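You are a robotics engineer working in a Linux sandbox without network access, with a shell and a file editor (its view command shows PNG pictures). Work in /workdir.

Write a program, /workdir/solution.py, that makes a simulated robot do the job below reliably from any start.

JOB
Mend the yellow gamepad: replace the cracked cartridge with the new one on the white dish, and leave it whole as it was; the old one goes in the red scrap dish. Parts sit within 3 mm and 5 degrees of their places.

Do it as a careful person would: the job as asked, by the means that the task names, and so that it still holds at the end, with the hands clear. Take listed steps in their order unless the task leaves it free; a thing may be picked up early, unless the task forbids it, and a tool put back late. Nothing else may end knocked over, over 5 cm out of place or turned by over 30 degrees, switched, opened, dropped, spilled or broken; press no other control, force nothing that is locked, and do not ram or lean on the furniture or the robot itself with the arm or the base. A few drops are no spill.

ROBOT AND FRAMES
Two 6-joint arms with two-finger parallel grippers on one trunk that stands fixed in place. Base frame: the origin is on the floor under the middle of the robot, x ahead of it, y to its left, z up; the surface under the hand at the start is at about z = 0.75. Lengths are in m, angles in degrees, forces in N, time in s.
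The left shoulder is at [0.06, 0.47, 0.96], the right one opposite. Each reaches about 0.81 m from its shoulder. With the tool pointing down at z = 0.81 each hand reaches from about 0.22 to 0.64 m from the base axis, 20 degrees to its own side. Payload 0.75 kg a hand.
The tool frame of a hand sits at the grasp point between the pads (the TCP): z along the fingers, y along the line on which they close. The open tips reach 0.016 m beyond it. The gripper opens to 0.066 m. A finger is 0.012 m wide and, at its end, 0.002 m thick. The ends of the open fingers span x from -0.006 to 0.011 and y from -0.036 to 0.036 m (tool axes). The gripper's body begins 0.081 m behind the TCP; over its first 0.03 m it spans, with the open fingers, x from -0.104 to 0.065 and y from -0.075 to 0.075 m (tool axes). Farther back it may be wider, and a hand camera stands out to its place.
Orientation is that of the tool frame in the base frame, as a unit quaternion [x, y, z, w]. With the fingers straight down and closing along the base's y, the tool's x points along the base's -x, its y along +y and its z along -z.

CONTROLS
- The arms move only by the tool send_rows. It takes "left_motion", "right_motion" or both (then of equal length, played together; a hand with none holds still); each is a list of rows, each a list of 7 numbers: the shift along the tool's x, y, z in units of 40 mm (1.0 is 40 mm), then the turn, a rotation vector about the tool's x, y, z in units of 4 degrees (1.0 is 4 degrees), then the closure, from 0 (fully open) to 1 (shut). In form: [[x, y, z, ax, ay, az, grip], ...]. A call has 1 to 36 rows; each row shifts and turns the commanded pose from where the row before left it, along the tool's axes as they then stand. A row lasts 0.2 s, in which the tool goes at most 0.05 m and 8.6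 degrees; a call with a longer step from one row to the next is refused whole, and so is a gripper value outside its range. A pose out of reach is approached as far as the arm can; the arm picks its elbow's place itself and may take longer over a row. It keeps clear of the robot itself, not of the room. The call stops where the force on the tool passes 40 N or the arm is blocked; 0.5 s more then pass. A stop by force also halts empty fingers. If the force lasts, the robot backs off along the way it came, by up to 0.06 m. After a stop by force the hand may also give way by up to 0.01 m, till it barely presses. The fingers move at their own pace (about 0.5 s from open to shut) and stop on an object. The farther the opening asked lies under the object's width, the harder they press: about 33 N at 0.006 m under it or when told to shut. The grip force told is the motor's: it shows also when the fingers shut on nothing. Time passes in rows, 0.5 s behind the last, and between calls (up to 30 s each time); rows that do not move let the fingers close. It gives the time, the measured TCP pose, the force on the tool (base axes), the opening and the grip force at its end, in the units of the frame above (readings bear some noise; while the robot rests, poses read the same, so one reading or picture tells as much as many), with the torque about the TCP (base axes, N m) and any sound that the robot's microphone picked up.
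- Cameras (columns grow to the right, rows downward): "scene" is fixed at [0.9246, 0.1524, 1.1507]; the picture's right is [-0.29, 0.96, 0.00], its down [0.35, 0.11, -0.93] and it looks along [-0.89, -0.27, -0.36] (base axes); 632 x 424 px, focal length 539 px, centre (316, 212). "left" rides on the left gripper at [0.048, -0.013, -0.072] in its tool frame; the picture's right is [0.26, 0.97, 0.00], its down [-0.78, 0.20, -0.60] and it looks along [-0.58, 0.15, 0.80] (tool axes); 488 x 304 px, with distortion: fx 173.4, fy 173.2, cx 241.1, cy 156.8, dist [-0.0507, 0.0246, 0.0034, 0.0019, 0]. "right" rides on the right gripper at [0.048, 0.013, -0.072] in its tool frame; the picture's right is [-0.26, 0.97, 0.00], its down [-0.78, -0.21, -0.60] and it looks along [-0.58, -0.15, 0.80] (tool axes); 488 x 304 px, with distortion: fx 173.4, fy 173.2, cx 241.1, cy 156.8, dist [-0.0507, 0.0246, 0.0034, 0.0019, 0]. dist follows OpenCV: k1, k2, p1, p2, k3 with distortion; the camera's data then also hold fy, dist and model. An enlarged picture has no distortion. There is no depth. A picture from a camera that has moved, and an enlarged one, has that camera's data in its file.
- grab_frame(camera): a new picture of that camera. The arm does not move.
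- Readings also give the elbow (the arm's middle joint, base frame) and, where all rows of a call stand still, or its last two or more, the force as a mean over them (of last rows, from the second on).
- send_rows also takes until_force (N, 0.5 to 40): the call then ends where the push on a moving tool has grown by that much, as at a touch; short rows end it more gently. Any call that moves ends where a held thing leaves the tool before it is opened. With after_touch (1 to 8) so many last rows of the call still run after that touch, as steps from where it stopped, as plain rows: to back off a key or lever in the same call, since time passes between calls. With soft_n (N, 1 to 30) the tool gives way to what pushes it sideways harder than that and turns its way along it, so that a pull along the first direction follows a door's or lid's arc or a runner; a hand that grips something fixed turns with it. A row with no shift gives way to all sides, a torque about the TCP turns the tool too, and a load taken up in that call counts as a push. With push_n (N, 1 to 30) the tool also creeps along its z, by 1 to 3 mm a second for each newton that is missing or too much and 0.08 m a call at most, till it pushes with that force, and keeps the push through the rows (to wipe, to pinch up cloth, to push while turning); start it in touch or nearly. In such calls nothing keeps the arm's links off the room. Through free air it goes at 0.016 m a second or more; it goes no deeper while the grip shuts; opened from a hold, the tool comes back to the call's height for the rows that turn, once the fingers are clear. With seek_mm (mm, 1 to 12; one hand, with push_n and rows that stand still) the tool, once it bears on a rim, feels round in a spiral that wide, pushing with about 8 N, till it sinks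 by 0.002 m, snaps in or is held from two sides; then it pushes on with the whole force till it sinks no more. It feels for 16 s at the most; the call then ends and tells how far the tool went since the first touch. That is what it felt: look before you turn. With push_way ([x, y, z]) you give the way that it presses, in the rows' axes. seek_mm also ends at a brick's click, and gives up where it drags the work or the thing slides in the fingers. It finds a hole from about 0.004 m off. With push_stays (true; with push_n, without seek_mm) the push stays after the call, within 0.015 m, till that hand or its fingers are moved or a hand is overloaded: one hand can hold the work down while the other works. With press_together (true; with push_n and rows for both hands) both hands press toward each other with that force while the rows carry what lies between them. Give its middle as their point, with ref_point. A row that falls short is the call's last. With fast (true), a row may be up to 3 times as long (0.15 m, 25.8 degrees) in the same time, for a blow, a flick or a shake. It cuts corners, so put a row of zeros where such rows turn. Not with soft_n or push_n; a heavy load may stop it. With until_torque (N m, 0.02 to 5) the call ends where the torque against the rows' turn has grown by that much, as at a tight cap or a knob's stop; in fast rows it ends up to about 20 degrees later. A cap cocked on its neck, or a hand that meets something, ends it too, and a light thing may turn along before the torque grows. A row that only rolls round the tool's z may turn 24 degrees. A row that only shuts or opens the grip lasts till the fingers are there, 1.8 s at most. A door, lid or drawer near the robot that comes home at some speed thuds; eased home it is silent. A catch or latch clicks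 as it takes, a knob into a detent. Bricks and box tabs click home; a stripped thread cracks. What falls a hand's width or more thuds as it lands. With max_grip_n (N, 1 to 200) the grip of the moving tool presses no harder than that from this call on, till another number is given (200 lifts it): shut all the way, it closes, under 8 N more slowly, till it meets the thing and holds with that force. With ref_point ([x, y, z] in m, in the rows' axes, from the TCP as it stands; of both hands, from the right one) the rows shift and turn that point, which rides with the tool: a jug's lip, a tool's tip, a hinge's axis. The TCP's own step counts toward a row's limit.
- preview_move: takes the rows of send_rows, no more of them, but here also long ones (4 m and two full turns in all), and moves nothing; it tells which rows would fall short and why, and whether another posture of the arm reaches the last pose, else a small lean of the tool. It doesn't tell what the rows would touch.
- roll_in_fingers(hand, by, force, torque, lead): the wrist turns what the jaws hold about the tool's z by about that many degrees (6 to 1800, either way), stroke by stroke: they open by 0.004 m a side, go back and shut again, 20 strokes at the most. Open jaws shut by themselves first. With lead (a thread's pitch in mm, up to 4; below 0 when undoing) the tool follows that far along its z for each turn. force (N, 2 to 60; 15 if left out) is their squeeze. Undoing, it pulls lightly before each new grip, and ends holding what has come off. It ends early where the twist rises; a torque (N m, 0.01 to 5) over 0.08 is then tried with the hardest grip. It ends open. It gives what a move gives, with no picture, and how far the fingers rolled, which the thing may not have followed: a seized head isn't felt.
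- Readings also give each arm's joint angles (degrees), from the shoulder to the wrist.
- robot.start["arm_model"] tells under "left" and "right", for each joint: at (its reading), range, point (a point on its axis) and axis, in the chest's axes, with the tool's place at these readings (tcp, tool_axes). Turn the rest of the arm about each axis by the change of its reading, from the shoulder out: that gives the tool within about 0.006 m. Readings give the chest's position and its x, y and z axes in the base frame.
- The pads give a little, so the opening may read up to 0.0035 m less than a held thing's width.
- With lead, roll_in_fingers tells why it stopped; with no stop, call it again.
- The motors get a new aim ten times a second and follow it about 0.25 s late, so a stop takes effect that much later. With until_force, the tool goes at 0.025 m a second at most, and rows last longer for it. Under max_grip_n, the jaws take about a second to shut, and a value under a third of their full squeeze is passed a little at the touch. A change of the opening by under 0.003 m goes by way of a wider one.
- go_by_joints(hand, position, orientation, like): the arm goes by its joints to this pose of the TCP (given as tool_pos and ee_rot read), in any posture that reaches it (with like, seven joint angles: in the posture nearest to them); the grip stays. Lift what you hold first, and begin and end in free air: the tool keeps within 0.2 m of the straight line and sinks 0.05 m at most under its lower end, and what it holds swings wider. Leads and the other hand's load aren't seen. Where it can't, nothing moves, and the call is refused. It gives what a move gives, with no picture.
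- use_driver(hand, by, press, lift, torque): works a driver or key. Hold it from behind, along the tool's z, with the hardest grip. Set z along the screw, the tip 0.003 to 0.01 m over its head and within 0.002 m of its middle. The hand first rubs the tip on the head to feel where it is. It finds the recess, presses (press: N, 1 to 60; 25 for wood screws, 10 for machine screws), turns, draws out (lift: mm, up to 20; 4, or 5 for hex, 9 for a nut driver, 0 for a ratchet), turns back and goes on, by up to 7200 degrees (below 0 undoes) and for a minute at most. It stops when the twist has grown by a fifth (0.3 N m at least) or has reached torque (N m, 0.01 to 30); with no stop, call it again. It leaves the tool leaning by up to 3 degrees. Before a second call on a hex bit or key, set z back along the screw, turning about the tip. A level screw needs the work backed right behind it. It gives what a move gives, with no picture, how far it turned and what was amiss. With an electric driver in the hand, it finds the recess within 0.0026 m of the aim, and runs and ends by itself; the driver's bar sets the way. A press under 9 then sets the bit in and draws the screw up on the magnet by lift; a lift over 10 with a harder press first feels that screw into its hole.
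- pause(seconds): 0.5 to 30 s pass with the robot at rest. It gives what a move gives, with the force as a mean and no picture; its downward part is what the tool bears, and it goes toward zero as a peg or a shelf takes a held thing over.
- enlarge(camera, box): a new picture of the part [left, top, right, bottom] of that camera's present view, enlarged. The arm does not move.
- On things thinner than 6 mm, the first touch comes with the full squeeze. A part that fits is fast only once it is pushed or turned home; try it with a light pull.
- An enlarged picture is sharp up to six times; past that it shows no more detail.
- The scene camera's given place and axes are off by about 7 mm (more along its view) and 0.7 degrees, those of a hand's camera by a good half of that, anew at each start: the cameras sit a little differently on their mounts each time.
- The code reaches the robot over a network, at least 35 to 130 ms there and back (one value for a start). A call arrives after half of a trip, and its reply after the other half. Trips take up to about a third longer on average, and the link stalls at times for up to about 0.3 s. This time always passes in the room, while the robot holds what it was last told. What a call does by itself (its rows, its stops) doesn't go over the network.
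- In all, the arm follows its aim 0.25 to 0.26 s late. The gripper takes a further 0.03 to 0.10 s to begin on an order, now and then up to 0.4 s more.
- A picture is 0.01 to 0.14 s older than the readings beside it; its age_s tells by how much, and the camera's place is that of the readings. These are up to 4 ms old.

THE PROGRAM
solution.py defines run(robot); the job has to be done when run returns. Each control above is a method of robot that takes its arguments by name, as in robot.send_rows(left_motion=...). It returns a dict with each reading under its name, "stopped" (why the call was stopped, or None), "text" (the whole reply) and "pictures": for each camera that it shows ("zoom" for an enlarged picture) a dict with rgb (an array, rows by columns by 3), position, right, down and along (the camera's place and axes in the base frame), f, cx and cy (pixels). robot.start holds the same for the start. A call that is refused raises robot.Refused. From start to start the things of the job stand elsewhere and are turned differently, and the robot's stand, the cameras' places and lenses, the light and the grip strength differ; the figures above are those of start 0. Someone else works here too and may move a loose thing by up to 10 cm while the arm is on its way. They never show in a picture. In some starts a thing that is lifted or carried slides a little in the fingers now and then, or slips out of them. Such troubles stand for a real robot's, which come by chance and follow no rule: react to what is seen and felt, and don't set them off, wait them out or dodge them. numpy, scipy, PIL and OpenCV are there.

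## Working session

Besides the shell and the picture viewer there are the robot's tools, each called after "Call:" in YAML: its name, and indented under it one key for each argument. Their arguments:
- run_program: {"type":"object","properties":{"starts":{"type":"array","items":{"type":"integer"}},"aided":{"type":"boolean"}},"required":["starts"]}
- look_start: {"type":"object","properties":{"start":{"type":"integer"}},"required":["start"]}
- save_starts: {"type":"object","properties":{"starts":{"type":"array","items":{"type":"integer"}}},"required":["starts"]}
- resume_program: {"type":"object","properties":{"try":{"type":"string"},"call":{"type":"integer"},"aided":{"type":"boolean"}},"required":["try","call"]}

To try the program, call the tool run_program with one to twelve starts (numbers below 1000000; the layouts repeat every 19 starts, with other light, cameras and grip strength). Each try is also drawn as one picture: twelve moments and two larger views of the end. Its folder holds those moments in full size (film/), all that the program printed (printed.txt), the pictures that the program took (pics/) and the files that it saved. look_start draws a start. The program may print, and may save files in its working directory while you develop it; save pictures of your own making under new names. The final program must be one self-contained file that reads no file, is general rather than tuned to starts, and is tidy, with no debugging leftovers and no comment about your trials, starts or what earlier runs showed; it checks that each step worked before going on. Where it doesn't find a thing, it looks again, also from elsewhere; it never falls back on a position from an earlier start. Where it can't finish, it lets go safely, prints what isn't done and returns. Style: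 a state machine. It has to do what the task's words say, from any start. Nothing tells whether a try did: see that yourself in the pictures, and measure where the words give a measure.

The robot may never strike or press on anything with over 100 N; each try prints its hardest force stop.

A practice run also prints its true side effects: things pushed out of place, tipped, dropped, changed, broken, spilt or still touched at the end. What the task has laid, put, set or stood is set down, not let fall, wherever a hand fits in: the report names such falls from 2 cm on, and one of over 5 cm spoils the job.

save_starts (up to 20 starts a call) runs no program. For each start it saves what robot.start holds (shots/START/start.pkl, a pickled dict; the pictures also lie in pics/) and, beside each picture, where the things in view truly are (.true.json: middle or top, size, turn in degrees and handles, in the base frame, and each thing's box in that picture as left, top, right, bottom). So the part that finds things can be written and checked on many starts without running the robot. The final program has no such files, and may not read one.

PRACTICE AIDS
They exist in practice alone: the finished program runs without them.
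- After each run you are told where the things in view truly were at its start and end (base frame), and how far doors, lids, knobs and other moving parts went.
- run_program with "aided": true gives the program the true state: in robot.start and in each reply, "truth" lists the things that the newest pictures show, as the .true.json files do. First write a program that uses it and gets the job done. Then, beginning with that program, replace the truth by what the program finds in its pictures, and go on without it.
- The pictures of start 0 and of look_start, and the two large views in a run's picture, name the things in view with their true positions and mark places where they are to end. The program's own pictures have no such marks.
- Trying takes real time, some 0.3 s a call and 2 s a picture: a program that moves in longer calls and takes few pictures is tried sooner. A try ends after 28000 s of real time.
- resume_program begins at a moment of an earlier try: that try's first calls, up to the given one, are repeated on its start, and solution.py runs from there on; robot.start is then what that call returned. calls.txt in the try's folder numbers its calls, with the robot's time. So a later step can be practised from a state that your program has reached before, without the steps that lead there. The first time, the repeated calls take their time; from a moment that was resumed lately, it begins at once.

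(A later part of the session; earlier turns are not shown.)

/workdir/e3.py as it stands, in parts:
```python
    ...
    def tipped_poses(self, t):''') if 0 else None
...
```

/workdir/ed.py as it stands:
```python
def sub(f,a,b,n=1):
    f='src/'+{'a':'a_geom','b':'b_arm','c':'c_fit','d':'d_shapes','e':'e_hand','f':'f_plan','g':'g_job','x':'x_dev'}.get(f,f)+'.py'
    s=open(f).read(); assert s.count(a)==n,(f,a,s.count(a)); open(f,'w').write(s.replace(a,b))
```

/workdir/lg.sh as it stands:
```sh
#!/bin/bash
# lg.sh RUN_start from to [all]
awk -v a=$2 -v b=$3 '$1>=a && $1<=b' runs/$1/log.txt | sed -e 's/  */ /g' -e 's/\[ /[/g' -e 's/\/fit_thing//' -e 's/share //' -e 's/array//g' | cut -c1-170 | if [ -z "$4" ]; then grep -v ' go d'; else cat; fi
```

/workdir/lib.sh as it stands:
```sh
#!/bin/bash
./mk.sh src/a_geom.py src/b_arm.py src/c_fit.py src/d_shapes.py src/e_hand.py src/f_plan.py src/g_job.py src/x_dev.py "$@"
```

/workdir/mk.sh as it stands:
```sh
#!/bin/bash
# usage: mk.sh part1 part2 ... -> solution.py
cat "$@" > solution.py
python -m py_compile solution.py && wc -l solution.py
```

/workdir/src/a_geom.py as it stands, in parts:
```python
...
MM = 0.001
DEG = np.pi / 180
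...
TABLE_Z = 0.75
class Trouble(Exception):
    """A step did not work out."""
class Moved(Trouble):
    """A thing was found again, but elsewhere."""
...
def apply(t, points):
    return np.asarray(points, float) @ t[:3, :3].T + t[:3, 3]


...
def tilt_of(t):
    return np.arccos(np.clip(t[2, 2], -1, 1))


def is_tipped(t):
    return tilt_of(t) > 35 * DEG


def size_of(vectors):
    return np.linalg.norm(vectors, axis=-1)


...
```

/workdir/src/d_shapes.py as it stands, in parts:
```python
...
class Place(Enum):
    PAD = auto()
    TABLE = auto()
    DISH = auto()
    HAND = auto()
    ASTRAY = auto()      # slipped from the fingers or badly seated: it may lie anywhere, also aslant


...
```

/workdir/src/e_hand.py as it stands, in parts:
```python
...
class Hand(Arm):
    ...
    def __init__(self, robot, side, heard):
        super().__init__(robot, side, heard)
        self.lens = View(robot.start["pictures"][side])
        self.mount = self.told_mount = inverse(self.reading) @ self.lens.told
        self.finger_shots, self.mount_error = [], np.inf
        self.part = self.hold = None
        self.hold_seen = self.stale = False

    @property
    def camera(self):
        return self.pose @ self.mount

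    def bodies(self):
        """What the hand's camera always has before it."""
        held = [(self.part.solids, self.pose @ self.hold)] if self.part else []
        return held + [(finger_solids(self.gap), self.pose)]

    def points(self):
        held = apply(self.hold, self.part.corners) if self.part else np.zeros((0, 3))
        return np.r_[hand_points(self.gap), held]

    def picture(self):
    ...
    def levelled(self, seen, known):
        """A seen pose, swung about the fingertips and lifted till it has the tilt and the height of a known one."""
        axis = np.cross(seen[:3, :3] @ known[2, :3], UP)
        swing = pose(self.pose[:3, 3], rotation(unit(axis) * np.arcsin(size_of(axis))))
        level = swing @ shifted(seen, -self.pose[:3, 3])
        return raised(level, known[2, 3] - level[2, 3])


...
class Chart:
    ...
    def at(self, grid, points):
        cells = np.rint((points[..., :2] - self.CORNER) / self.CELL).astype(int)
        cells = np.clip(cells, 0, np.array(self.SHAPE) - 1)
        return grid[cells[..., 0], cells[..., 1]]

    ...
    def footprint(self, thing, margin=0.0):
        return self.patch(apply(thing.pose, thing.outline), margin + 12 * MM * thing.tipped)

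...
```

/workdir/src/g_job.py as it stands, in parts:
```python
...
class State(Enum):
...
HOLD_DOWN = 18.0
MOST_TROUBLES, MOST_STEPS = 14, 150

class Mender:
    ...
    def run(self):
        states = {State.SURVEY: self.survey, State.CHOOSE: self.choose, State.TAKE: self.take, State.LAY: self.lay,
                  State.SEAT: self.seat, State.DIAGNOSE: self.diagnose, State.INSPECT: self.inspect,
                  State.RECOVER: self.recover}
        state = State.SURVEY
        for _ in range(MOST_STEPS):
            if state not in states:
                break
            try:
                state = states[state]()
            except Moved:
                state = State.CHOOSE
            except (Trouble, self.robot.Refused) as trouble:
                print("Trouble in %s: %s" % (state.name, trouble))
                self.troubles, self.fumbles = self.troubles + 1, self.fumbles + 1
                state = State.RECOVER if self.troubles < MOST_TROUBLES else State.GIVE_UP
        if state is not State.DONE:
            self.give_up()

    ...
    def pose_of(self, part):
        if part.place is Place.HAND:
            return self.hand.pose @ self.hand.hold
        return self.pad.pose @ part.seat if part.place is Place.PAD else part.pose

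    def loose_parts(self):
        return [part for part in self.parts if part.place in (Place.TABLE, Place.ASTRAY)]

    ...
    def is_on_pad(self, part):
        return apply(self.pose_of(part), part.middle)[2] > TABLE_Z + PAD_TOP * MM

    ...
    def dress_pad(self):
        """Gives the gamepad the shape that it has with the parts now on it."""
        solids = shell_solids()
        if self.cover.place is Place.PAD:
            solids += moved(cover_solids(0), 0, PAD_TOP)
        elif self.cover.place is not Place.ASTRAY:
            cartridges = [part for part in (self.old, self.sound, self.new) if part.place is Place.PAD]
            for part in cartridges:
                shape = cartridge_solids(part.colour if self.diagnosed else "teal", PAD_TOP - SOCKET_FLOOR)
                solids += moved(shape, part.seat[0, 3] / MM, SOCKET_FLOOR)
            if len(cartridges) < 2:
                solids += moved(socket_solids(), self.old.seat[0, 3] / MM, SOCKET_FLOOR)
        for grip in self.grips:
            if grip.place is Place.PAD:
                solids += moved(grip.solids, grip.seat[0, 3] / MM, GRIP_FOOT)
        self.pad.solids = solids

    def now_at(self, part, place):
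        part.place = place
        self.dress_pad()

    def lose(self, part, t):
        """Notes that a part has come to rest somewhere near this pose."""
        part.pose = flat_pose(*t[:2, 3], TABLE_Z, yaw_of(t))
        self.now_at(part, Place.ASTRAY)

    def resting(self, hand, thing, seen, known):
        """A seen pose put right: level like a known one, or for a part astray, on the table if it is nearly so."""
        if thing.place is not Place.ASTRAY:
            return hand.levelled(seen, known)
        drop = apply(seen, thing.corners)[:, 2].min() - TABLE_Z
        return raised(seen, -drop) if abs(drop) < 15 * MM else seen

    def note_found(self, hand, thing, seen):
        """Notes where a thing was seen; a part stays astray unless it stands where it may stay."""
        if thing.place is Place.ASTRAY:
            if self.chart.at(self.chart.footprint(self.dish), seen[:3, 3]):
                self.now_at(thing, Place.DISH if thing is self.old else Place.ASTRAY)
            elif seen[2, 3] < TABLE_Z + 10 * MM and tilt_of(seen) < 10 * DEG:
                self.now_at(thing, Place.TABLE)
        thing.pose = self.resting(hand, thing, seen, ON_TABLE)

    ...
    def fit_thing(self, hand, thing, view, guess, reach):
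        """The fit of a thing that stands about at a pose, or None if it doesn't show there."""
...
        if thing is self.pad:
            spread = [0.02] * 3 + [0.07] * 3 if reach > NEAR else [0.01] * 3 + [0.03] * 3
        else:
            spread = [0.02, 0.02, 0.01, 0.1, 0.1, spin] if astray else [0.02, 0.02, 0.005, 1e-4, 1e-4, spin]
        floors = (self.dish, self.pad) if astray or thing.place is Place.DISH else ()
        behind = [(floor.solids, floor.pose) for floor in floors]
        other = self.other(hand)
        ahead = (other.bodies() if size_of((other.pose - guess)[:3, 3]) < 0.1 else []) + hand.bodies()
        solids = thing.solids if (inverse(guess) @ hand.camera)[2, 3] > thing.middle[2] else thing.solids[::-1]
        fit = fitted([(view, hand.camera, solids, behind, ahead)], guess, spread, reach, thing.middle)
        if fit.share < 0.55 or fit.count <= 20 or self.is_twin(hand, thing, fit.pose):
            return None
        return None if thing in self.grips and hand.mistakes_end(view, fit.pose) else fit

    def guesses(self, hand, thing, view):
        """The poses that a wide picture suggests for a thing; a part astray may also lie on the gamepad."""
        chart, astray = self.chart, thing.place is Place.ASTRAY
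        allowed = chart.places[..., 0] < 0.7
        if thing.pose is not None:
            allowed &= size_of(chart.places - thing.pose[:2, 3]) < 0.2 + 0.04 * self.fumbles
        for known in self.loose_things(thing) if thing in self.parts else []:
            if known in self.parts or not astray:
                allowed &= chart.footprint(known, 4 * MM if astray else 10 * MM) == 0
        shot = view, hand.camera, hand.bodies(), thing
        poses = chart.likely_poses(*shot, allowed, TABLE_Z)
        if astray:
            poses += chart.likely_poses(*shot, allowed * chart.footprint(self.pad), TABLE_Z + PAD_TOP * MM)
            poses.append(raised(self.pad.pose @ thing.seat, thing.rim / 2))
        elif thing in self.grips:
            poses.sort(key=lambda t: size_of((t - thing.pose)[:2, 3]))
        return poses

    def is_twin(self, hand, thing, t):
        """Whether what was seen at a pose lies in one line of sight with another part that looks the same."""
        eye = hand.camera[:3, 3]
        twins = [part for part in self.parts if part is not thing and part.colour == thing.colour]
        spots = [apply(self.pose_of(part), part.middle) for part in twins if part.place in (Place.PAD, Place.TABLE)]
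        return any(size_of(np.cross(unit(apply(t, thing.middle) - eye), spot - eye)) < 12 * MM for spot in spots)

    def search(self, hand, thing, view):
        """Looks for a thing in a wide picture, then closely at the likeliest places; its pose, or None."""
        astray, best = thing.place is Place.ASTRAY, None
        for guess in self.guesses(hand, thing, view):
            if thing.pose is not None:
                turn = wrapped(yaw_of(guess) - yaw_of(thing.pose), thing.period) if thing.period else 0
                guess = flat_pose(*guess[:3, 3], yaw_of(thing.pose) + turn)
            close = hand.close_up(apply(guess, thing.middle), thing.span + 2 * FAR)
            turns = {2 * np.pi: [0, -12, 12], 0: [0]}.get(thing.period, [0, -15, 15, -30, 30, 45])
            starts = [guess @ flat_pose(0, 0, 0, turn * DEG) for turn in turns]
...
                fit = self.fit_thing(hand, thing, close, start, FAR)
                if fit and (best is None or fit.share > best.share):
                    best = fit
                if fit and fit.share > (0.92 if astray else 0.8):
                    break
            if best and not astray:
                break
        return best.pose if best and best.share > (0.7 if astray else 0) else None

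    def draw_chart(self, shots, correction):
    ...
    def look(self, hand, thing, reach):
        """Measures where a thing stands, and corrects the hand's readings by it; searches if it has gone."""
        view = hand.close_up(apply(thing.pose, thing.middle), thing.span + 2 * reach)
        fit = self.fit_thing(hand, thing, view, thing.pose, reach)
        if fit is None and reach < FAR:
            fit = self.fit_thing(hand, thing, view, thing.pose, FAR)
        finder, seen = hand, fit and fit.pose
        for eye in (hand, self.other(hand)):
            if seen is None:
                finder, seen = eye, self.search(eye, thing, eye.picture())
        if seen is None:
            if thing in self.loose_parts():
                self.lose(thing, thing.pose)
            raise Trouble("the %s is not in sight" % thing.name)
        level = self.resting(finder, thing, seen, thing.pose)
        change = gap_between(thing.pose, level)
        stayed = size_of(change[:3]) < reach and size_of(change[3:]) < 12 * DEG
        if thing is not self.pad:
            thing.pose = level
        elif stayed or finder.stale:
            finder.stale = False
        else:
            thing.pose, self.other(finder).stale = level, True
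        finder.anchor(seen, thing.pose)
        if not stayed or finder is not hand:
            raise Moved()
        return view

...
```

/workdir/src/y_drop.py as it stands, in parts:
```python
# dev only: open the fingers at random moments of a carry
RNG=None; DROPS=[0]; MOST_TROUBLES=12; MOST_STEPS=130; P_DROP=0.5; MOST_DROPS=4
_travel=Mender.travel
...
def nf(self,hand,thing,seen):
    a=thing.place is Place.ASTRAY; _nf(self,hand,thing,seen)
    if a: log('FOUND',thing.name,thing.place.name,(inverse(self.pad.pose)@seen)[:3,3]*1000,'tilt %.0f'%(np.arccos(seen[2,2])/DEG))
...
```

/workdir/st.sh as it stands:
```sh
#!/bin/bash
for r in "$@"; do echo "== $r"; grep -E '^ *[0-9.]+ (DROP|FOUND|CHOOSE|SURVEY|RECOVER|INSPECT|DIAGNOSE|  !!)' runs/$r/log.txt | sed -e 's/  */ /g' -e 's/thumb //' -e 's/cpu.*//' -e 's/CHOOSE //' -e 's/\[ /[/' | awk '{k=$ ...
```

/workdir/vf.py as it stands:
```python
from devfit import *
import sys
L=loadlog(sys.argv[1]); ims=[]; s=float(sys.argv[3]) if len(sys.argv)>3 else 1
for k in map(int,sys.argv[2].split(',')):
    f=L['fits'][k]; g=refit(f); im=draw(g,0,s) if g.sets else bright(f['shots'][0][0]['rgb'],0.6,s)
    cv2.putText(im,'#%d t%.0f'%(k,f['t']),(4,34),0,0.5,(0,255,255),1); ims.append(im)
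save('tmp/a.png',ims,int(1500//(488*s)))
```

```bash
cd /workdir && ./lg.sh 046_start206 199 223 | grep -vE 'search [a-z]* 0\.[0-6]' | cut -c1-130 | head -30; echo ....; ./lg.sh 046_start206 644 723 | grep -vE 'search [a-z]* 0\.[0-6]' | cut -c1-130 | head -60
```

```text
 199.1 CHOOSE thumb grip TABLE right turn 175 lean -19 to [450. -330. 766.4] 77 cpu 0.4
 199.1 TAKE thumb grip right
 210.4 fit#295 take/look black 1.00 n 29 [-15.5 9.5 -14. 0. -0.3 -3.9]
 210.4 likely thumb grip [([348., -195., 0.]), ([342., -238., 0.]), ([348., -312., 0.])]
 210.4 likely thumb grip [([345., -215., 0.])]
 210.4 fit#306 look/search black 1.00 n 35 [1.7 12.5 -15.5 0.5 1.2 0. ]
 210.4 fit#307 look/search black 1.00 n 31 [-1.5 -0.5 -3.9 5.1 -0.2 0. ]
 210.4 !! Moved 
 210.4 CHOOSE thumb grip TABLE right turn 29 lean 35 to [330. -370. 750.] 84 cpu 1.8
 210.4 TAKE thumb grip right
 222.7 fit#328 take/look black 1.00 n 30 [22.5 -11.3 10. 0.1 -0.2 0. ]
 222.7 likely thumb grip [([365., -322., 0.]), ([270., -182., 0.]), ([342., -160., 0.])]
 222.7 likely thumb grip [([345., -172., 0.]), ([285., -190., 0.])]
 222.7 fit#329 look/search black 0.78 n 51 [-0.3 3. 4.1 -11.7 0.5 0. ]
 222.7 fit#338 look/search black 1.00 n 65 [-0.3 -1.2 -7. -2.6 -1.2 -0.7]
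 222.7 !! Moved 
 222.7 CHOOSE thumb grip TABLE right turn -3 lean 37 to [410. -50. 765.9] -43 cpu 0.3
 222.7 TAKE thumb grip right
....
 644.8 CHOOSE thumb grip TABLE right turn 0 lean 56 to [410. -50. 754.6] 114 cpu 0.4
 644.8 TAKE thumb grip right
 650.9 fit#906 take/look black 0.89 n 51 [14.3 -23.2 -19.3 0.4 1.3 -17.2]
 650.9 !! Moved 
 650.9 CHOOSE thumb grip TABLE right turn 0 lean 61 to [330. -270. 754.4] 157 cpu 0.3
 650.9 TAKE thumb grip right
 654.2 fit#907 take/look black 0.88 n 61 [3.5 5.6 1.4 1.9 4.6 -4.1]
 656.2 fit#908 take/look black 0.76 n 65 [3. 1.7 1.7 -3.3 -2.1 -6. ]
 659.8 fit#909 take/look black 0.69 n 68 [-0.1 -1.5 -2.3 -13. -15. -11.6]
 659.8 !! Moved 
 659.8 CHOOSE thumb grip TABLE right turn 2 lean 79 to [330. -270. 757.1] 140 cpu 0.3
 659.8 TAKE thumb grip right
 663.5 fit#910 take/look black 0.83 n 59 [-2.4 1.7 -0.1 14.8 10.8 -7.1]
 663.5 !! Moved 
 663.5 CHOOSE thumb grip TABLE right turn 0 lean 69 to [330. -270. 754.4] 129 cpu 0.3
 663.5 TAKE thumb grip right
 666.6 fit#911 take/look black 0.88 n 60 [4.9 1.9 0.9 10.5 5.9 -7.4]
 666.6 !! Moved 
 666.6 CHOOSE thumb grip TABLE right turn -179 lean -67 to [370. -270. 752.3] 120 cpu 0.2
 666.6 TAKE thumb grip right
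 674.4 fit#912 take/look black 0.14 n 10 [5.2 3.6 3. -16.4 -7.4 -3.6]
 674.4 likely thumb grip [([520., -230., 0.]), ([315., -160., 0.]), ([330., -328., 0.])]
 674.4 likely thumb grip [([318., -195., 0.]), ([322., -138., 0.])]
 674.4 fit#933 look/search black 1.00 n 54 [5. 3.3 -11.4 -0.1 0.6 -0. ]
 674.4 !! Moved 
 674.4 CHOOSE thumb grip PAD right turn -150 lean 28 to [324.1 -165.8 787.5] -93 cpu 0.1
 674.4 TAKE thumb grip right
 683.0 fit#964 take/look black 0.97 n 34 [-9.5 -4.5 -2.5 1.1 0.2 -0. ]
 685.4 fit#965 take/look black 1.00 n 72 [0.5 -0.3 -1.9 -2. 1.8 -0. ]
 688.7 fit#966 take/look black 0.99 n 81 [0.9 -0. 0.2 -0.1 -0. 0. ]
 691.7 r GO d [0. 0. 12.] err [0.4 -0.8 -0.4] F [-0.3 0. 0.4] gap 17.5 w30
 691.7 fit#967 g/take/look_at_held black 0.98 n 60 [0.5 0. 0.4 -0. 0.1 -0. ]
 691.7 CHOOSE thumb grip PAD right turn -150 lean 27 to [324.1 -165.8 787.5] -93 cpu 0.0
 691.7 SEAT thumb grip right
 701.4 fit#968 seat/look yellow 0.92 n 201 [6.3 2.4 8.4 -1.4 -0.6 -1.7]
 701.4 fit#969 measure/look yellow 0.94 n 207 [0.1 -0. 0.1 -0.2 -0. 0. ]
 701.4 fit#970 seat/measure/look_at_held black 0.98 n 59 [-0.1 -0. 0.1 -0. 0. -0. ]
 703.5 fit#971 measure/look yellow 0.95 n 216 [-0.7 0.2 0.5 0. 0.1 0.1]
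 703.5 fit#972 seat/measure/look_at_held black 0.98 n 58 [-0. -0. -0. 0. 0.1 0. ]
 705.4 fit#973 measure/look yellow 0.95 n 218 [0.1 -0.1 -0.3 -0.1 -0.1 0. ]
 705.4 fit#974 seat/measure/look_at_held black 0.96 n 54 [-0. -0. -0. 0. 0.1 0. ]
 707.3 fit#975 measure/look yellow 0.95 n 224 [0.1 0.2 0.1 0. -0. -0. ]
 707.3 fit#976 seat/measure/look_at_held black 0.95 n 55 [0. -0. -0.1 0. 0.1 0. ]
 709.1 fit#977 measure/look yellow 0.94 n 220 [0.1 -0.1 -0.1 0. 0. -0.1]
 709.1 fit#978 seat/measure/look_at_held black 0.97 n 59 [-0. -0. 0. 0. 0. 0.]
 711.4 r GO d [0.6 0.1 -7.5] err [-0.2 -0.9 0.2] F [0.9 1.3 -1.4] gap 17.8 w41
 711.4 fit#979 measure/look yellow 0.94 n 227 [0.1 -0.6 -0.1 -0.1 -0.1 -0. ]
 711.4 fit#980 seat/measure/look_at_held black 0.93 n 56 [-0. -0. 0. 0. 0. 0.]
 713.6 HEARD ['snap']
 713.6 press moved [-1.8 -2.7 -4.4 -0.6 0.3 -0.2] F [-0.7 0.9 14.5]
 713.6 fit#981 measure/look yellow 0.94 n 237 [-1.9 -2.9 -0.5 0.1 0.1 -0.8]
 713.6 fit#982 seat/measure/look_at_held black 0.93 n 56 [0.1 -0. 0. 0. 1.1 -0. ]
 718.1 r GO d [0. 0. 40.] err [-0.9 -0.7 -0. ] F [0.9 0.3 -1.3] gap 32.7 w46
 718.1 fit#983 seat/look yellow 0.94 n 295 [-1.6 1.9 1.6 0.5 0.2 0.3]
 718.1 fit#984 g/seat/sits_well black 0.83 n 78 [0.1 -0.1 0.9 -0.1 -0. 0. ]
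 718.1 CHOOSE thumb grip PAD right turn -165 lean 19 to [326.7 -121.9 787.5] -93 cpu 0.1
 718.1 TAKE thumb grip right
 722.0 fit#985 take/look black 0.18 n 11 [-38.1 16.6 -3.8 0. 0. 0. ]
 722.0 likely thumb grip [([312., -315., 0.]), ([255., -248., 0.]), ([165., -360., 0.])]
 722.0 likely thumb grip []
```

```bash
cd /workdir && python vf.py 046_start206 906,907,908,909,910,912
```

```text
(no output)
```

View /workdir/tmp/a.png

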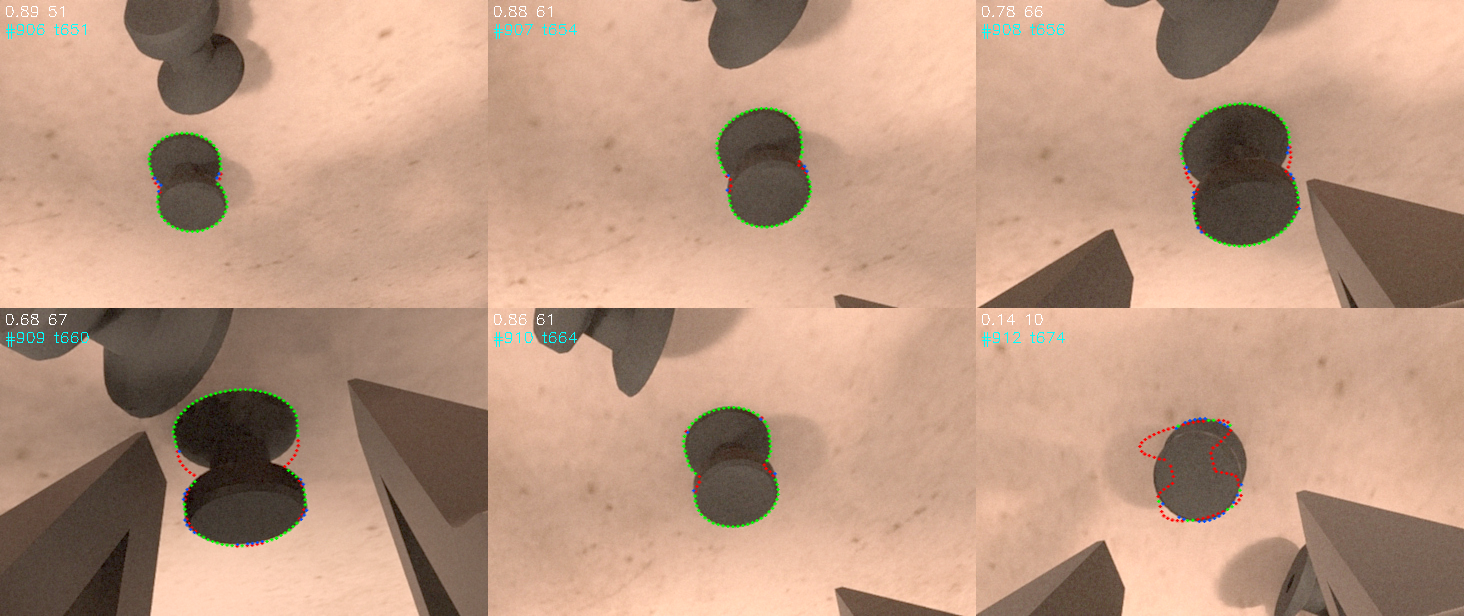

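```bash
cd /workdir && cat > e4.py <<'E'
from ed import sub
sub('d','''    ASTRAY = auto()      # slipped from the fingers or badly seated: it may lie anywhere, also aslant
''','''    ASTRAY = auto()      # seen lying aslant, or on something where it may not stay
    LOST = auto()        # slipped from the fingers, moved or badly seated: it may lie anywhere, in any way
''')
sub('d','''    @property
    def tipped(self):''','''    @property
    def astray(self):
        return self.place in (Place.ASTRAY, Place.LOST)

    @property
    def tipped(self):''')
sub('g','''if part.place in (Place.TABLE, Place.ASTRAY)]''','''if part.place is Place.TABLE or part.astray]''')
sub('g','''        elif self.cover.place is not Place.ASTRAY:''','''        elif not self.cover.astray or not self.is_on_pad(self.cover):''') if 0 else None
sub('g','''        elif self.cover.place is not Place.ASTRAY:''','''        elif not self.cover.astray:''')
sub('g','''        self.now_at(part, Place.ASTRAY)

    def resting''','''        self.now_at(part, Place.LOST)

    def resting''')
sub('g','''        if thing.place is not Place.ASTRAY:
            return hand.levelled(seen, known)''','''        if not thing.astray:
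            return hand.levelled(seen, known)''')
sub('g','''        """Notes where a thing was seen; a part stays astray unless it stands where it may stay."""
        if thing.place is Place.ASTRAY:
            if self.chart.at(self.chart.footprint(self.dish), seen[:3, 3]):
                self.now_at(thing, Place.DISH if thing is self.old else Place.ASTRAY)
            elif seen[2, 3] < TABLE_Z + 10 * MM and tilt_of(seen) < 10 * DEG:
                self.now_at(thing, Place.TABLE)
''','''        """Notes where a thing was seen; a lost part is then astray unless it stands where it may stay."""
        if thing.place is Place.LOST:
            if self.chart.at(self.chart.footprint(self.dish), seen[:3, 3]):
                self.now_at(thing, Place.DISH if thing is self.old else Place.ASTRAY)
            else:
                stands = seen[2, 3] < TABLE_Z + 12 * MM and tilt_of(seen) < 10 * DEG
                self.now_at(thing, Place.TABLE if stands else Place.ASTRAY)
''')
sub('g','''        astray, spin = thing.place is Place.ASTRAY, 0.3 if thing.period or is_tipped(guess) else 1e-4
''','''        spin = 0.3 if thing.period or is_tipped(guess) else 1e-4
''')
sub('g','''0.1, 0.1, spin] if astray else''','''0.1, 0.1, spin] if thing.astray else''')
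sub('g','''(self.dish, self.pad) if astray or thing.place''','''(self.dish, self.pad) if thing.astray or thing.place''')
sub('g','''        """The poses that a wide picture suggests for a thing; a part astray may also lie on the gamepad."""
        chart, astray = self.chart, thing.place is Place.ASTRAY
''','''        """The poses that a wide picture suggests for a thing; a lost part may also lie on the gamepad."""
        chart, lost = self.chart, thing.place is Place.LOST
''')
sub('g','''            if known in self.parts or not astray:
                allowed &= chart.footprint(known, 4 * MM if astray else 10 * MM) == 0
''','''            if known.place is not Place.LOST and (known in self.parts or not lost):
                allowed &= chart.footprint(known, 4 * MM if lost else 10 * MM) == 0
''')
sub('g','''        if astray:
            poses += chart''','''        if lost:
            poses += chart''')
sub('g','''        elif thing in self.grips:
            poses.sort(key=lambda t: size_of((t - thing.pose)[:2, 3]))
''','')
sub('g','''        twins = [part for part in self.parts if part is not thing and part.colour == thing.colour]
        spots = [apply(self.pose_of(part), part.middle) for part in twins if part.place in (Place.PAD, Place.TABLE)]
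''','''        twins = [part for part in self.parts if part is not thing and part.colour == thing.colour]
        spots = [apply(self.pose_of(part), part.middle) for part in twins if part.place not in (Place.HAND, Place.LOST)]
''')
sub('g','''        astray, best = thing.place is Place.ASTRAY, None
''','''        lost, best = thing.place is Place.LOST, None
''')
sub('g','''            for start in starts + (thing.tipped_poses(guess) if astray else []):''','''            for start in starts + (thing.tipped_poses(guess) if lost else []):''')
sub('g','''                if fit and fit.share > (0.92 if astray else 0.8):
                    break
            if best and not astray:
                break
        return best.pose if best and best.share > (0.7 if astray else 0) else None
''','''                if fit and fit.share > 0.8 and not lost:
                    break
            if best and (best.share > 0.92 or not lost):
                break
        return best.pose if best and (best.share > 0.78 or not lost) else None
''')
sub('g','''        finder, seen = hand, fit and fit.pose
''','''        if fit is None and thing in self.loose_parts():
            self.lose(thing, thing.pose)
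        finder, seen = hand, fit and fit.pose
''')
sub('g','''            if thing in self.loose_parts():
                self.lose(thing, thing.pose)
            raise Trouble("the %s is not in sight" % thing.name)
''','''            raise Trouble("the %s is not in sight" % thing.name)
        if thing.place is Place.LOST:
            self.note_found(finder, thing, seen)
            raise Moved()
''')
sub('g','''        self.dress_pad()
        missing = [self.dish, *self.loose_parts()]
''','''        for part in self.loose_parts():
            if part.pose is not None:
                self.lose(part, part.pose)
        self.dress_pad()
        missing = [self.dish, *self.loose_parts()]
''')
sub('g','''                self.now_at(part, Place.ASTRAY)
        raise Trouble("the %s is nowhere''','''                self.now_at(part, Place.LOST)
        raise Trouble("the %s is nowhere''')
sub('g','''MOST_TROUBLES, MOST_STEPS = 14, 150''','''MOST_TROUBLES, MOST_FUMBLES, MOST_STEPS = 14, 6, 150''')
sub('g','''                state = State.RECOVER if self.troubles < MOST_TROUBLES else State.GIVE_UP''','''                hopeful = self.troubles < MOST_TROUBLES and self.fumbles < MOST_FUMBLES
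                state = State.RECOVER if hopeful else State.GIVE_UP''')
E
python e4.py && sed -i 's/a=thing.place is Place.ASTRAY; _nf/a=thing.place is Place.LOST; _nf/' src/y_drop.py && grep -n 'ASTRAY\|astray\|LOST' src/g_job.py
```

```text
84:        return [part for part in self.parts if part.place is Place.TABLE or part.astray]
105:        elif not self.cover.astray:
124:        self.now_at(part, Place.LOST)
127:        """A seen pose put right: level like a known one, or for a part astray, on the table if it is nearly so."""
128:        if not thing.astray:
134:        """Notes where a thing was seen; a lost part is then astray unless it stands where it may stay."""
135:        if thing.place is Place.LOST:
137:                self.now_at(thing, Place.DISH if thing is self.old else Place.ASTRAY)
140:                self.now_at(thing, Place.TABLE if stands else Place.ASTRAY)
161:            spread = [0.02, 0.02, 0.01, 0.1, 0.1, spin] if thing.astray else [0.02, 0.02, 0.005, 1e-4, 1e-4, spin]
162:        floors = (self.dish, self.pad) if thing.astray or thing.place is Place.DISH else ()
174:        chart, lost = self.chart, thing.place is Place.LOST
179:            if known.place is not Place.LOST and (known in self.parts or not lost):
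192:        spots = [apply(self.pose_of(part), part.middle) for part in twins if part.place not in (Place.HAND, Place.LOST)]
197:        lost, best = thing.place is Place.LOST, None
241:        if thing.place is Place.LOST:
486:                self.now_at(part, Place.LOST)
```

```bash
cd /workdir && sed -i 's/MOST_DROPS=4/MOST_DROPS=3/; s/P_DROP=0.5/P_DROP=0.35/' src/y_drop.py && ./lib.sh src/y_drop.py
```

```text
1841 solution.py
```

Call:
run_program:
  starts: [205,206,208,209]

```text
start 205: the program ran to its end; ended at 1230 s after 995 calls; force stops 0; side effects: none; picture: runs/047_start205/film.png
truly, at the start (base frame, m): yellow gamepad middle [0.277, 0.034, 0.765], turned -113.0 degrees; cartridge middle [0.445, 0.041, 0.764], turned 55.0 degrees; stick cover middle [0.282, 0.032, 0.781], turned -113.0 degrees; thumb grip middle [0.291, 0.053, 0.796], turned -113.0 degrees; thumb grip middle [0.274, 0.012, 0.796], turned -113.0 degrees; red scrap dish top [0.415, 0.122, 0.754], turned -90.0 degrees; white dish middle [0.398, -0.038, 0.754], turned -90.0 degrees; service card middle [0.469, -0.075, 0.79], turned -90.0 degrees; kitchen scale tare button middle [0.524, 0.015, 0.769], slid to -0.0 (shut 0.0, open 0.002); cordless soldering iron middle [0.528, -0.183, 0.762], turned -90.0 degrees; iron's power key middle [0.528, -0.184, 0.772], slid to -0.0 (shut 0.0, open 0.002); red scrap dish middle [0.415, 0.122, 0.758], turned -90.0 degrees; soldering tray middle [0.565, -0.19, 0.757], turned -90.0 degrees; kitchen scale middle [0.61, 0.07, 0.759], turned -90.0 degrees; green circuit board middle [0.592, -0.24, 0.756], turned -90.0 degrees; solder reel middle [0.679, -0.128, 0.762], turned -130.0 degrees
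truly, at the end (base frame, m): yellow gamepad middle [0.27, 0.043, 0.765], turned -112.0 degrees; cartridge middle [0.283, 0.062, 0.783], turned -112.0 degrees; cartridge middle [0.267, 0.021, 0.783], turned 68.0 degrees; stick cover middle [0.275, 0.041, 0.781], turned -112.0 degrees; thumb grip middle [0.283, 0.062, 0.796], turned -106.0 degrees; thumb grip middle [0.267, 0.021, 0.796], turned 68.0 degrees; cracked cartridge middle [0.415, 0.119, 0.768], turned -120.0 degrees; red scrap dish top [0.415, 0.122, 0.754], turned -90.0 degrees; iron's power key middle [0.528, -0.184, 0.772], slid to -0.0 (shut 0.0, open 0.002); red scrap dish middle [0.415, 0.122, 0.758], turned -90.0 degrees; cordless soldering iron middle [0.528, -0.183, 0.762], turned -90.0 degrees; green circuit board middle [0.592, -0.24, 0.756], turned -90.0 degrees; soldering tray middle [0.565, -0.19, 0.757], turned -90.0 degrees; service card middle [0.469, -0.075, 0.79], turned -90.0 degrees; white dish middle [0.398, -0.038, 0.754], turned -90.0 degrees; kitchen scale tare button middle [0.524, 0.015, 0.769], slid to -0.0 (shut 0.0, open 0.002)
truly, parts that move: kitchen scale tare button slides from 0 (shut) to 2 (open) mm: -0 at the start, -0 to -0 on the way, -0 at the end; iron's power key slides from 0 (shut) to 2 (open) mm: -0 at the start, -0 to -0 on the way, -0 at the end; thumb stick turns from 0 (shut) to 20 (open) degrees: -0 at the start, -0 to -0 on the way, -0 at the end; ribbon cable turns from 0 (shut) to 50 (open) degrees: 0.1 at the start, 0.1 to 0.1 on the way, 0.1 at the end; ribbon loop turns from 0 (shut) to 50 (open) degrees: -0 at the start, -0 to -0 on the way, -0 at the end
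drop thumb grip 93 [-141.4   23.6   37.8]
Trouble in LAY: dropped
drop thumb grip 257 [119.8  20.1  33.9]
Trouble in LAY: dropped
Trouble in TAKE: the thumb grip is not in sight
drop cover 647 [ 5.3  5.1 64.6]
Trouble in SEAT: dropped
Trouble in TAKE: the thumb grip is not in sight
Trouble in TAKE: the thumb grip is not in sight
t 1229.6 cpu 419 fits 4037

start 206: the program ran to its end; ended at 658 s after 534 calls; force stops 0; side effects: none; picture: runs/047_start206/film.png
truly, at the start (base frame, m): yellow gamepad middle [0.319, -0.144, 0.765], turned -95.0 degrees; cartridge middle [0.469, -0.059, 0.764], turned -163.0 degrees; stick cover middle [0.325, -0.145, 0.781], turned -95.0 degrees; thumb grip middle [0.327, -0.123, 0.796], turned -95.0 degrees; thumb grip middle [0.323, -0.167, 0.796], turned -95.0 degrees; red scrap dish top [0.356, 0.028, 0.754], turned -105.0 degrees; red scrap dish middle [0.356, 0.028, 0.758], turned -105.0 degrees; white dish middle [0.448, -0.138, 0.754], turned -90.0 degrees; service card middle [0.519, -0.175, 0.79], turned -90.0 degrees; cordless soldering iron middle [0.578, -0.283, 0.762], turned -90.0 degrees; kitchen scale tare button middle [0.574, -0.085, 0.769], slid to -0.0 (shut 0.0, open 0.002); soldering tray middle [0.615, -0.29, 0.757], turned -90.0 degrees; green circuit board middle [0.642, -0.34, 0.756], turned -90.0 degrees; kitchen scale middle [0.66, -0.03, 0.759], turned -90.0 degrees; blue circuit board middle [0.735, -0.31, 0.753], turned -90.0 degrees; solder reel middle [0.729, -0.228, 0.762], turned -130.0 degrees
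truly, at the end (base frame, m): yellow gamepad middle [0.317, -0.144, 0.765], turned -95.0 degrees; cartridge middle [0.325, -0.122, 0.783], turned -95.0 degrees; cartridge middle [0.321, -0.166, 0.783], turned 175.0 degrees; stick cover middle [0.323, -0.144, 0.781], turned -95.0 degrees; thumb grip middle [0.321, -0.166, 0.796], turned -81.0 degrees; thumb grip middle [0.325, -0.122, 0.796], turned 103.0 degrees; cracked cartridge middle [0.354, 0.03, 0.768], turned 16.0 degrees; red scrap dish top [0.356, 0.028, 0.754], turned -105.0 degrees; service card middle [0.519, -0.175, 0.79], turned -90.0 degrees; white dish middle [0.448, -0.138, 0.754], turned -90.0 degrees; cordless soldering iron middle [0.578, -0.283, 0.762], turned -90.0 degrees; soldering tray middle [0.615, -0.29, 0.757], turned -90.0 degrees; green circuit board middle [0.642, -0.34, 0.756], turned -90.0 degrees; kitchen scale tare button middle [0.574, -0.085, 0.769], slid to -0.0 (shut 0.0, open 0.002); red scrap dish middle [0.356, 0.028, 0.758], turned -105.0 degrees
truly, parts that move: kitchen scale tare button slides from 0 (shut) to 2 (open) mm: -0 at the start, -0 to -0 on the way, -0 at the end; iron's power key slides from 0 (shut) to 2 (open) mm: -0 at the start, -0 to -0 on the way, -0 at the end
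drop thumb grip 87 [90.1 41.8 67.5]
Trouble in LAY: dropped
drop thumb grip 164 [104.   45.7  50.7]
Trouble in LAY: dropped
drop cover 420 [203.   85.9  40.9]
Trouble in LAY: dropped
t 658.1 cpu 137 fits 1175

start 208: the program ran to its end; ended at 1309 s after 1033 calls; force stops 0; side effects: none; picture: runs/047_start208/film.png
truly, at the start (base frame, m): yellow gamepad middle [0.381, 0.025, 0.765], turned -107.0 degrees; cartridge middle [0.456, -0.202, 0.764], turned 77.0 degrees; stick cover middle [0.386, 0.023, 0.781], turned -107.0 degrees; thumb grip middle [0.393, 0.044, 0.796], turned -107.0 degrees; thumb grip middle [0.38, 0.002, 0.796], turned -107.0 degrees; red scrap dish top [0.515, 0.072, 0.754], turned -90.0 degrees; white dish middle [0.498, -0.088, 0.754], turned -90.0 degrees; service card middle [0.569, -0.125, 0.79], turned -90.0 degrees; red scrap dish middle [0.515, 0.072, 0.758], turned -90.0 degrees; cordless soldering iron middle [0.628, -0.233, 0.762], turned -90.0 degrees; kitchen scale tare button middle [0.624, -0.035, 0.769], slid to -0.0 (shut 0.0, open 0.002); soldering tray middle [0.665, -0.24, 0.757], turned -90.0 degrees; green circuit board middle [0.692, -0.29, 0.756], turned -90.0 degrees
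truly, at the end (base frame, m): yellow gamepad middle [0.378, 0.023, 0.765], turned -107.0 degrees; cartridge middle [0.39, 0.042, 0.783], turned -107.0 degrees; stick cover middle [0.383, 0.021, 0.781], turned -107.0 degrees; thumb grip middle [0.376, 0.0, 0.796], turned -157.0 degrees; thumb grip middle [0.55, -0.007, 0.76], turned 34.0 degrees; cracked cartridge middle [0.516, 0.068, 0.768], turned -76.0 degrees; red scrap dish top [0.515, 0.072, 0.754], turned -90.0 degrees; iron's power key middle [0.628, -0.234, 0.772], slid to -0.0 (shut 0.0, open 0.002); service card middle [0.569, -0.125, 0.79], turned -90.0 degrees; white dish middle [0.498, -0.088, 0.754], turned -90.0 degrees; cordless soldering iron middle [0.628, -0.233, 0.762], turned -90.0 degrees; red scrap dish middle [0.515, 0.072, 0.758], turned -90.0 degrees; soldering tray middle [0.665, -0.24, 0.757], turned -90.0 degrees; green circuit board middle [0.692, -0.29, 0.756], turned -90.0 degrees
truly, parts that move: kitchen scale tare button slides from 0 (shut) to 2 (open) mm: -0 at the start, -0 to -0 on the way, -0 at the end; iron's power key slides from 0 (shut) to 2 (open) mm: -0 at the start, -0 to -0 on the way, -0 at the end; curing drawer slides from 0 (shut) to 92 (open) mm: 0 at the start, 0 to 0 on the way, 0 at the end; thumb stick turns from 0 (shut) to 20 (open) degrees: -0 at the start, -0 to -0 on the way, -0 at the end
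drop thumb grip 92 [-50.2 151.1  35. ]
Trouble in LAY: dropped
Trouble in CHOOSE: no hand can move the thumb grip
Trouble in CHOOSE: no hand can move the thumb grip
drop cover 366 [168.6  37.2  42.4]
Trouble in LAY: dropped
Trouble in SURVEY: the thumb grip is nowhere to be seen
Trouble in SURVEY: the thumb grip is nowhere to be seen
Trouble in TAKE: the thumb grip is not in sight
Trouble in SURVEY: the thumb grip is nowhere to be seen
Trouble in SURVEY: the thumb grip is nowhere to be seen
Trouble in CHOOSE: no hand can move the thumb grip
Trouble in CHOOSE: no hand can move the thumb grip
Trouble in CHOOSE: no hand can move the thumb grip
Not done: thumb grip to the pad.
t 1309.0 cpu 526 fits 4668

start 209: the program ran to its end; ended at 939 s after 776 calls; force stops 0; side effects: none; picture: runs/047_start209/film.png
truly, at the start (base frame, m): yellow gamepad middle [0.339, -0.07, 0.765], turned -104.0 degrees; cartridge middle [0.444, -0.012, 0.764], turned 92.0 degrees; stick cover middle [0.344, -0.072, 0.781], turned -104.0 degrees; thumb grip middle [0.349, -0.05, 0.796], turned -104.0 degrees; thumb grip middle [0.339, -0.093, 0.796], turned -104.0 degrees; red scrap dish top [0.394, 0.109, 0.754], turned -167.0 degrees; white dish middle [0.448, -0.088, 0.754], turned -90.0 degrees; service card middle [0.519, -0.125, 0.79], turned -90.0 degrees; red scrap dish middle [0.394, 0.109, 0.758], turned -167.0 degrees; cordless soldering iron middle [0.578, -0.233, 0.762], turned -90.0 degrees; soldering tray middle [0.615, -0.24, 0.757], turned -90.0 degrees
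truly, at the end (base frame, m): yellow gamepad middle [0.339, -0.07, 0.765], turned -104.0 degrees; cartridge middle [0.444, -0.012, 0.764], turned 92.0 degrees; stick cover middle [0.344, -0.071, 0.783], turned -105.0 degrees; thumb grip middle [0.349, -0.05, 0.797], turned -105.0 degrees; thumb grip middle [0.483, 0.066, 0.758], turned -109.0 degrees; cracked cartridge middle [0.339, -0.092, 0.783], turned -104.0 degrees; red scrap dish top [0.394, 0.109, 0.754], turned -167.0 degrees; red scrap dish middle [0.394, 0.109, 0.758], turned -167.0 degrees; iron's power key middle [0.578, -0.234, 0.772], slid to -0.0 (shut 0.0, open 0.002); service card middle [0.519, -0.125, 0.79], turned -90.0 degrees; cordless soldering iron middle [0.578, -0.233, 0.762], turned -90.0 degrees; white dish middle [0.448, -0.088, 0.754], turned -90.0 degrees; soldering tray middle [0.615, -0.24, 0.757], turned -90.0 degrees; green circuit board middle [0.642, -0.29, 0.756], turned -90.0 degrees
truly, parts that move: iron's power key slides from 0 (shut) to 2 (open) mm: -0 at the start, -0 to -0 on the way, -0 at the end; kitchen scale tare button slides from 0 (shut) to 2 (open) mm: -0 at the start, -0 to -0 on the way, -0 at the end
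drop thumb grip 90 [-132.9  -60.5   42.6]
Trouble in LAY: dropped
Trouble in SURVEY: the thumb grip is nowhere to be seen
Trouble in SURVEY: the thumb grip is nowhere to be seen
Trouble in SURVEY: the thumb grip is nowhere to be seen
Trouble in SURVEY: the thumb grip is nowhere to be seen
Trouble in SURVEY: the thumb grip is nowhere to be seen
Trouble in SURVEY: the thumb grip is nowhere to be seen
Not done: thumb grip to the table; thumb grip to the table; cover to the table; cracked cartridge to the dish; new cartridge to the pad.
t 938.5 cpu 467 fits 4631
```

```bash
cd /workdir && ./mk.sh src/[a-g]_*.py && N=60 ./st.sh 047_start205 047_start206 047_start208 047_start209 | grep -vE 'RECOVER|SURVEY|Trouble dropped' | cut -c1-75
```

```text
1739 solution.py
== 047_start205
 45.7 grip TABLE left turn 0 lean 28 to [330. 150. 750.] -112 helper 
 93.2 DROP grip at 0.49 in pad frame [-141.4 23.6 37.8]
 101.6 FOUND new cartridge TABLE [-74.7 146.4 -1.9] tilt 1
 179.7 FOUND grip ASTRAY [-131.7 -1.5 -3.9] tilt 86
 195.1 grip TABLE left turn 0 lean 57 to [610. 150. 753.7] 11 
 201.5 !! Moved 
 201.5 grip TABLE left turn 179 lean -66 to [310. 170. 753.8] 160 
 210.2 FOUND grip TABLE [-150. 25.9 -0.3] tilt 0
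 210.2 !! Moved 
 210.2 grip TABLE left turn 0 lean 20 to [270. -110. 750.] -112 helper 
 256.9 DROP grip at 0.76 in pad frame [119.8 20.1 33.9]
 268.1 FOUND grip TABLE [120.3 19.7 -2.8] tilt 0
 268.1 FOUND new cartridge TABLE [-74.5 146.4 -1.7] tilt 1
 346.9 FOUND grip ASTRAY [-129.5 -1.9 -4.3] tilt 86
 360.0 grip TABLE left turn 179 lean -51 to [310. -110. 753.8] -63 
 365.3 !! Trouble the grip is not in sight
 385.0 FOUND grip TABLE [120. 20.1 -2.9] tilt 0
 385.0 FOUND new cartridge TABLE [-75.4 146.4 -2.5] tilt 1
 462.2 FOUND grip TABLE [127.8 1.2 -2.2] tilt 3
 475.7 cover TABLE left turn 0 lean 20 to [330. -110. 750.] -82 helper 
 540.0 DIAGNOSE cracked cartridge left
 545.0 cracked cartridge DISH left turn 0 lean 20 to [416.6 123.4 754. ] -1
 576.0 new cartridge PAD left turn -90 lean 20 to [275.6 11.9 769.5] 67 
 621.7 cover PAD left turn 0 lean 20 to [284.1 32.2 776.5] -112 
 646.9 DROP cover at 0.90 in pad frame [5.3 5.1 64.6]
 656.4 FOUND grip TABLE [121.2 22.4 -2.2] tilt 1
 656.4 FOUND cover ASTRAY [-4. -3.9 22.7] tilt 2
 727.7 FOUND grip TABLE [129.2 3.4 -2.8] tilt 3
 742.1 cover PAD left turn 0 lean 20 to [282.7 33.8 776.5] -113 helper 
 813.2 grip PAD right turn -150 lean 20 to [274.1 13.5 787.5] -113 
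 822.7 FOUND grip ASTRAY [155.4 30.8 15.3] tilt 4
 822.7 !! Moved 
 822.7 grip PAD right turn -165 lean 19 to [274.1 13.5 787.5] -113 
 834.4 FOUND grip ASTRAY [148. 30.3 20.7] tilt 4
 834.4 !! Moved 
 834.4 grip PAD right turn 149 lean 9 to [274.1 13.5 787.5] -113 
 849.0 !! Trouble the grip is not in sight
 868.3 FOUND grip TABLE [121.8 23.6 -2.9] tilt 1
 959.1 grip PAD right turn -150 lean 20 to [273.3 15. 787.5] -113 
 965.7 FOUND grip ASTRAY [144.1 39.6 13.4] tilt 3
 965.7 !! Moved 
 965.7 grip PAD right turn 59 lean 10 to [273.3 15. 787.5] -113 
 983.9 FOUND grip ASTRAY [143.6 39.8 13.2] tilt 3
 983.9 !! Moved 
 983.9 grip PAD right turn 59 lean 10 to [273.3 15. 787.5] -113 
 993.2 !! Trouble the grip is not in sight
== 047_start206
 42.9 grip TABLE right turn 180 lean 20 to [350. -270. 750.] -94 helper 
 87.4 DROP grip at 0.40 in pad frame [90.1 41.8 67.5]
 94.2 FOUND new cartridge TABLE [-94.2 137. -2.7] tilt 0
 94.2 FOUND grip TABLE [88.3 42.9 -0.3] tilt 1
 117.8 grip TABLE right turn 180 lean 35 to [330. -290. 750.] -94 helper 
 163.9 DROP grip at 0.59 in pad frame [104. 45.7 50.7]
 172.2 FOUND new cartridge TABLE [-93.1 137.3 -3. ] tilt 1
 172.2 FOUND grip TABLE [90.1 44.2 -0.3] tilt 1
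 172.2 FOUND grip ASTRAY [135.8 76.3 20.4] tilt 178
 205.5 grip TABLE right turn -2 lean 29 to [410. -210. 766.1] 81 
 248.3 FOUND new cartridge TABLE [-90.2 136.9 -6.3] tilt 1
 248.3 FOUND grip TABLE [89.9 44.2 -0.3] tilt 1
 278.2 FOUND grip ASTRAY [89.1 105.4 8.4] tilt 89
 285.6 grip TABLE right turn 179 lean -79 to [430. -310. 754.3] 66 
 333.6 FOUND new cartridge TABLE [-90.6 137.6 -5.6] tilt 1
 333.6 FOUND grip TABLE [89.7 44.2 -1.1] tilt 1
 371.3 cover TABLE right turn 180 lean 35 to [350. -330. 750.] -93 helper 
 419.5 DROP cover at 0.88 in pad frame [203. 85.9 40.9]
 427.5 FOUND grip TABLE [118.5 111.8 0.5] tilt 1
 427.5 FOUND cover TABLE [198.3 92.2 -0.1] tilt 0
 427.5 FOUND new cartridge TABLE [-97.3 137.3 0.4] tilt 0
 448.9 DIAGNOSE cracked cartridge right
 465.0 cracked cartridge DISH right turn 0 lean 20 to [354.4 27.8 754. ] 16
 501.7 new cartridge PAD right turn 90 lean 10 to [324.2 -168.4 769.5] -94 
 533.9 cover PAD right turn 0 lean 20 to [325.8 -146.4 776.5] -94 
 568.7 grip PAD right turn 14 lean 20 to [324.2 -168.4 787.5] -94 
 643.4 INSPECT grip right
== 047_start208
 43.6 grip TABLE left turn 0 lean 35 to [510. -10. 750.] -77 helper 
 92.1 DROP grip at 0.27 in pad frame [-50.2 151.1 35. ]
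 111.5 FOUND grip ASTRAY [-23.7 161.5 6.7] tilt 90
 111.5 FOUND new cartridge TABLE [195.3 133.5 0.5] tilt 1
 142.8 !! Trouble no hand can move the grip
 154.0 FOUND grip ASTRAY [-23.6 161.2 6.9] tilt 90
 154.0 FOUND new cartridge TABLE [195.2 133.4 0.3] tilt 1
 189.1 !! Trouble no hand can move the grip
 200.1 FOUND grip TABLE [-17.2 167.3 -2.1] tilt 8
 200.1 FOUND new cartridge TABLE [194.7 133. -0.7] tilt 1
 236.9 grip TABLE right turn 180 lean 28 to [410. -250. 750.] -107 helper 
 304.1 cover TABLE right turn 180 lean 20 to [370. -150. 750.] -77 helper 
 366.4 DROP cover at 0.82 in pad frame [168.6 37.2 42.4]
 378.5 FOUND cover TABLE [169.6 36.1 -1.5] tilt 1
 378.5 FOUND new cartridge TABLE [195.9 132.4 -2.6] tilt 0
 427.3 FOUND grip TABLE [258.1 111.5 -0.6] tilt 0
 518.8 !! Trouble the grip is nowhere to be seen
 538.4 FOUND grip ASTRAY [-21.4 163.7 6.4] tilt 89
 538.4 FOUND cover TABLE [169.1 35.8 -2.3] tilt 1
 583.2 FOUND new cartridge TABLE [198.9 133.2 -0.2] tilt 1
 674.9 !! Trouble the grip is nowhere to be seen
 696.0 FOUND cover TABLE [169.4 36. -2.2] tilt 1
 749.2 FOUND new cartridge TABLE [198.2 132.4 -0.7] tilt 1
 749.2 FOUND grip TABLE [255.6 110.8 0.2] tilt 1
 811.9 DIAGNOSE cracked cartridge right
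 835.5 cracked cartridge DISH left turn 0 lean 28 to [516.3 69.4 754. ] -75
 876.6 new cartridge PAD right turn -90 lean 20 to [378.8 0.6 769.5] 73 
 923.3 cover PAD right turn 180 lean 20 to [385.2 21.6 776.5] -106 
 965.5 grip PAD right turn -120 lean 28 to [378.8 0.6 787.5] -106 
1004.7 !! Trouble the grip is not in sight
1107.8 !! Trouble the grip is nowhere to be seen
1219.7 !! Trouble the grip is nowhere to be seen
1238.9 FOUND grip ASTRAY [-25.8 164.4 6.4] tilt 89
1255.0 !! Trouble no hand can move the grip
1263.1 FOUND grip ASTRAY [-25.6 164.1 6. ] tilt 90
1278.1 !! Trouble no hand can move the grip
== 047_start209
 40.0 grip TABLE left turn 0 lean 35 to [310. 70. 750.] -104 helper 
 89.5 DROP grip at 0.76 in pad frame [-132.9 -60.5 42.6]
 101.5 FOUND grip ASTRAY [-113.8 -60.7 4.4] tilt 92
 101.5 FOUND new cartridge TABLE [-77.6 84.2 -3.5] tilt 0
 122.1 grip TABLE left turn 179 lean -82 to [490. 70. 754.8] -105 
 166.7 FOUND new cartridge TABLE [-77.2 84.9 -4. ] tilt 0
 267.1 !! Trouble the grip is nowhere to be seen
 286.2 FOUND new cartridge TABLE [-77. 84.2 -5. ] tilt 1
 393.3 !! Trouble the grip is nowhere to be seen
 411.9 FOUND new cartridge TABLE [-81.2 82. -0.1] tilt 0
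 517.7 !! Trouble the grip is nowhere to be seen
 537.6 FOUND new cartridge TABLE [-77.5 84. -3.5] tilt 1
 649.9 !! Trouble the grip is nowhere to be seen
 670.0 FOUND new cartridge TABLE [-77.3 84. -4.1] tilt 1
 784.0 !! Trouble the grip is nowhere to be seen
 803.7 FOUND new cartridge TABLE [-77.5 84.2 -4.1] tilt 1
 921.3 !! Trouble the grip is nowhere to be seen
```

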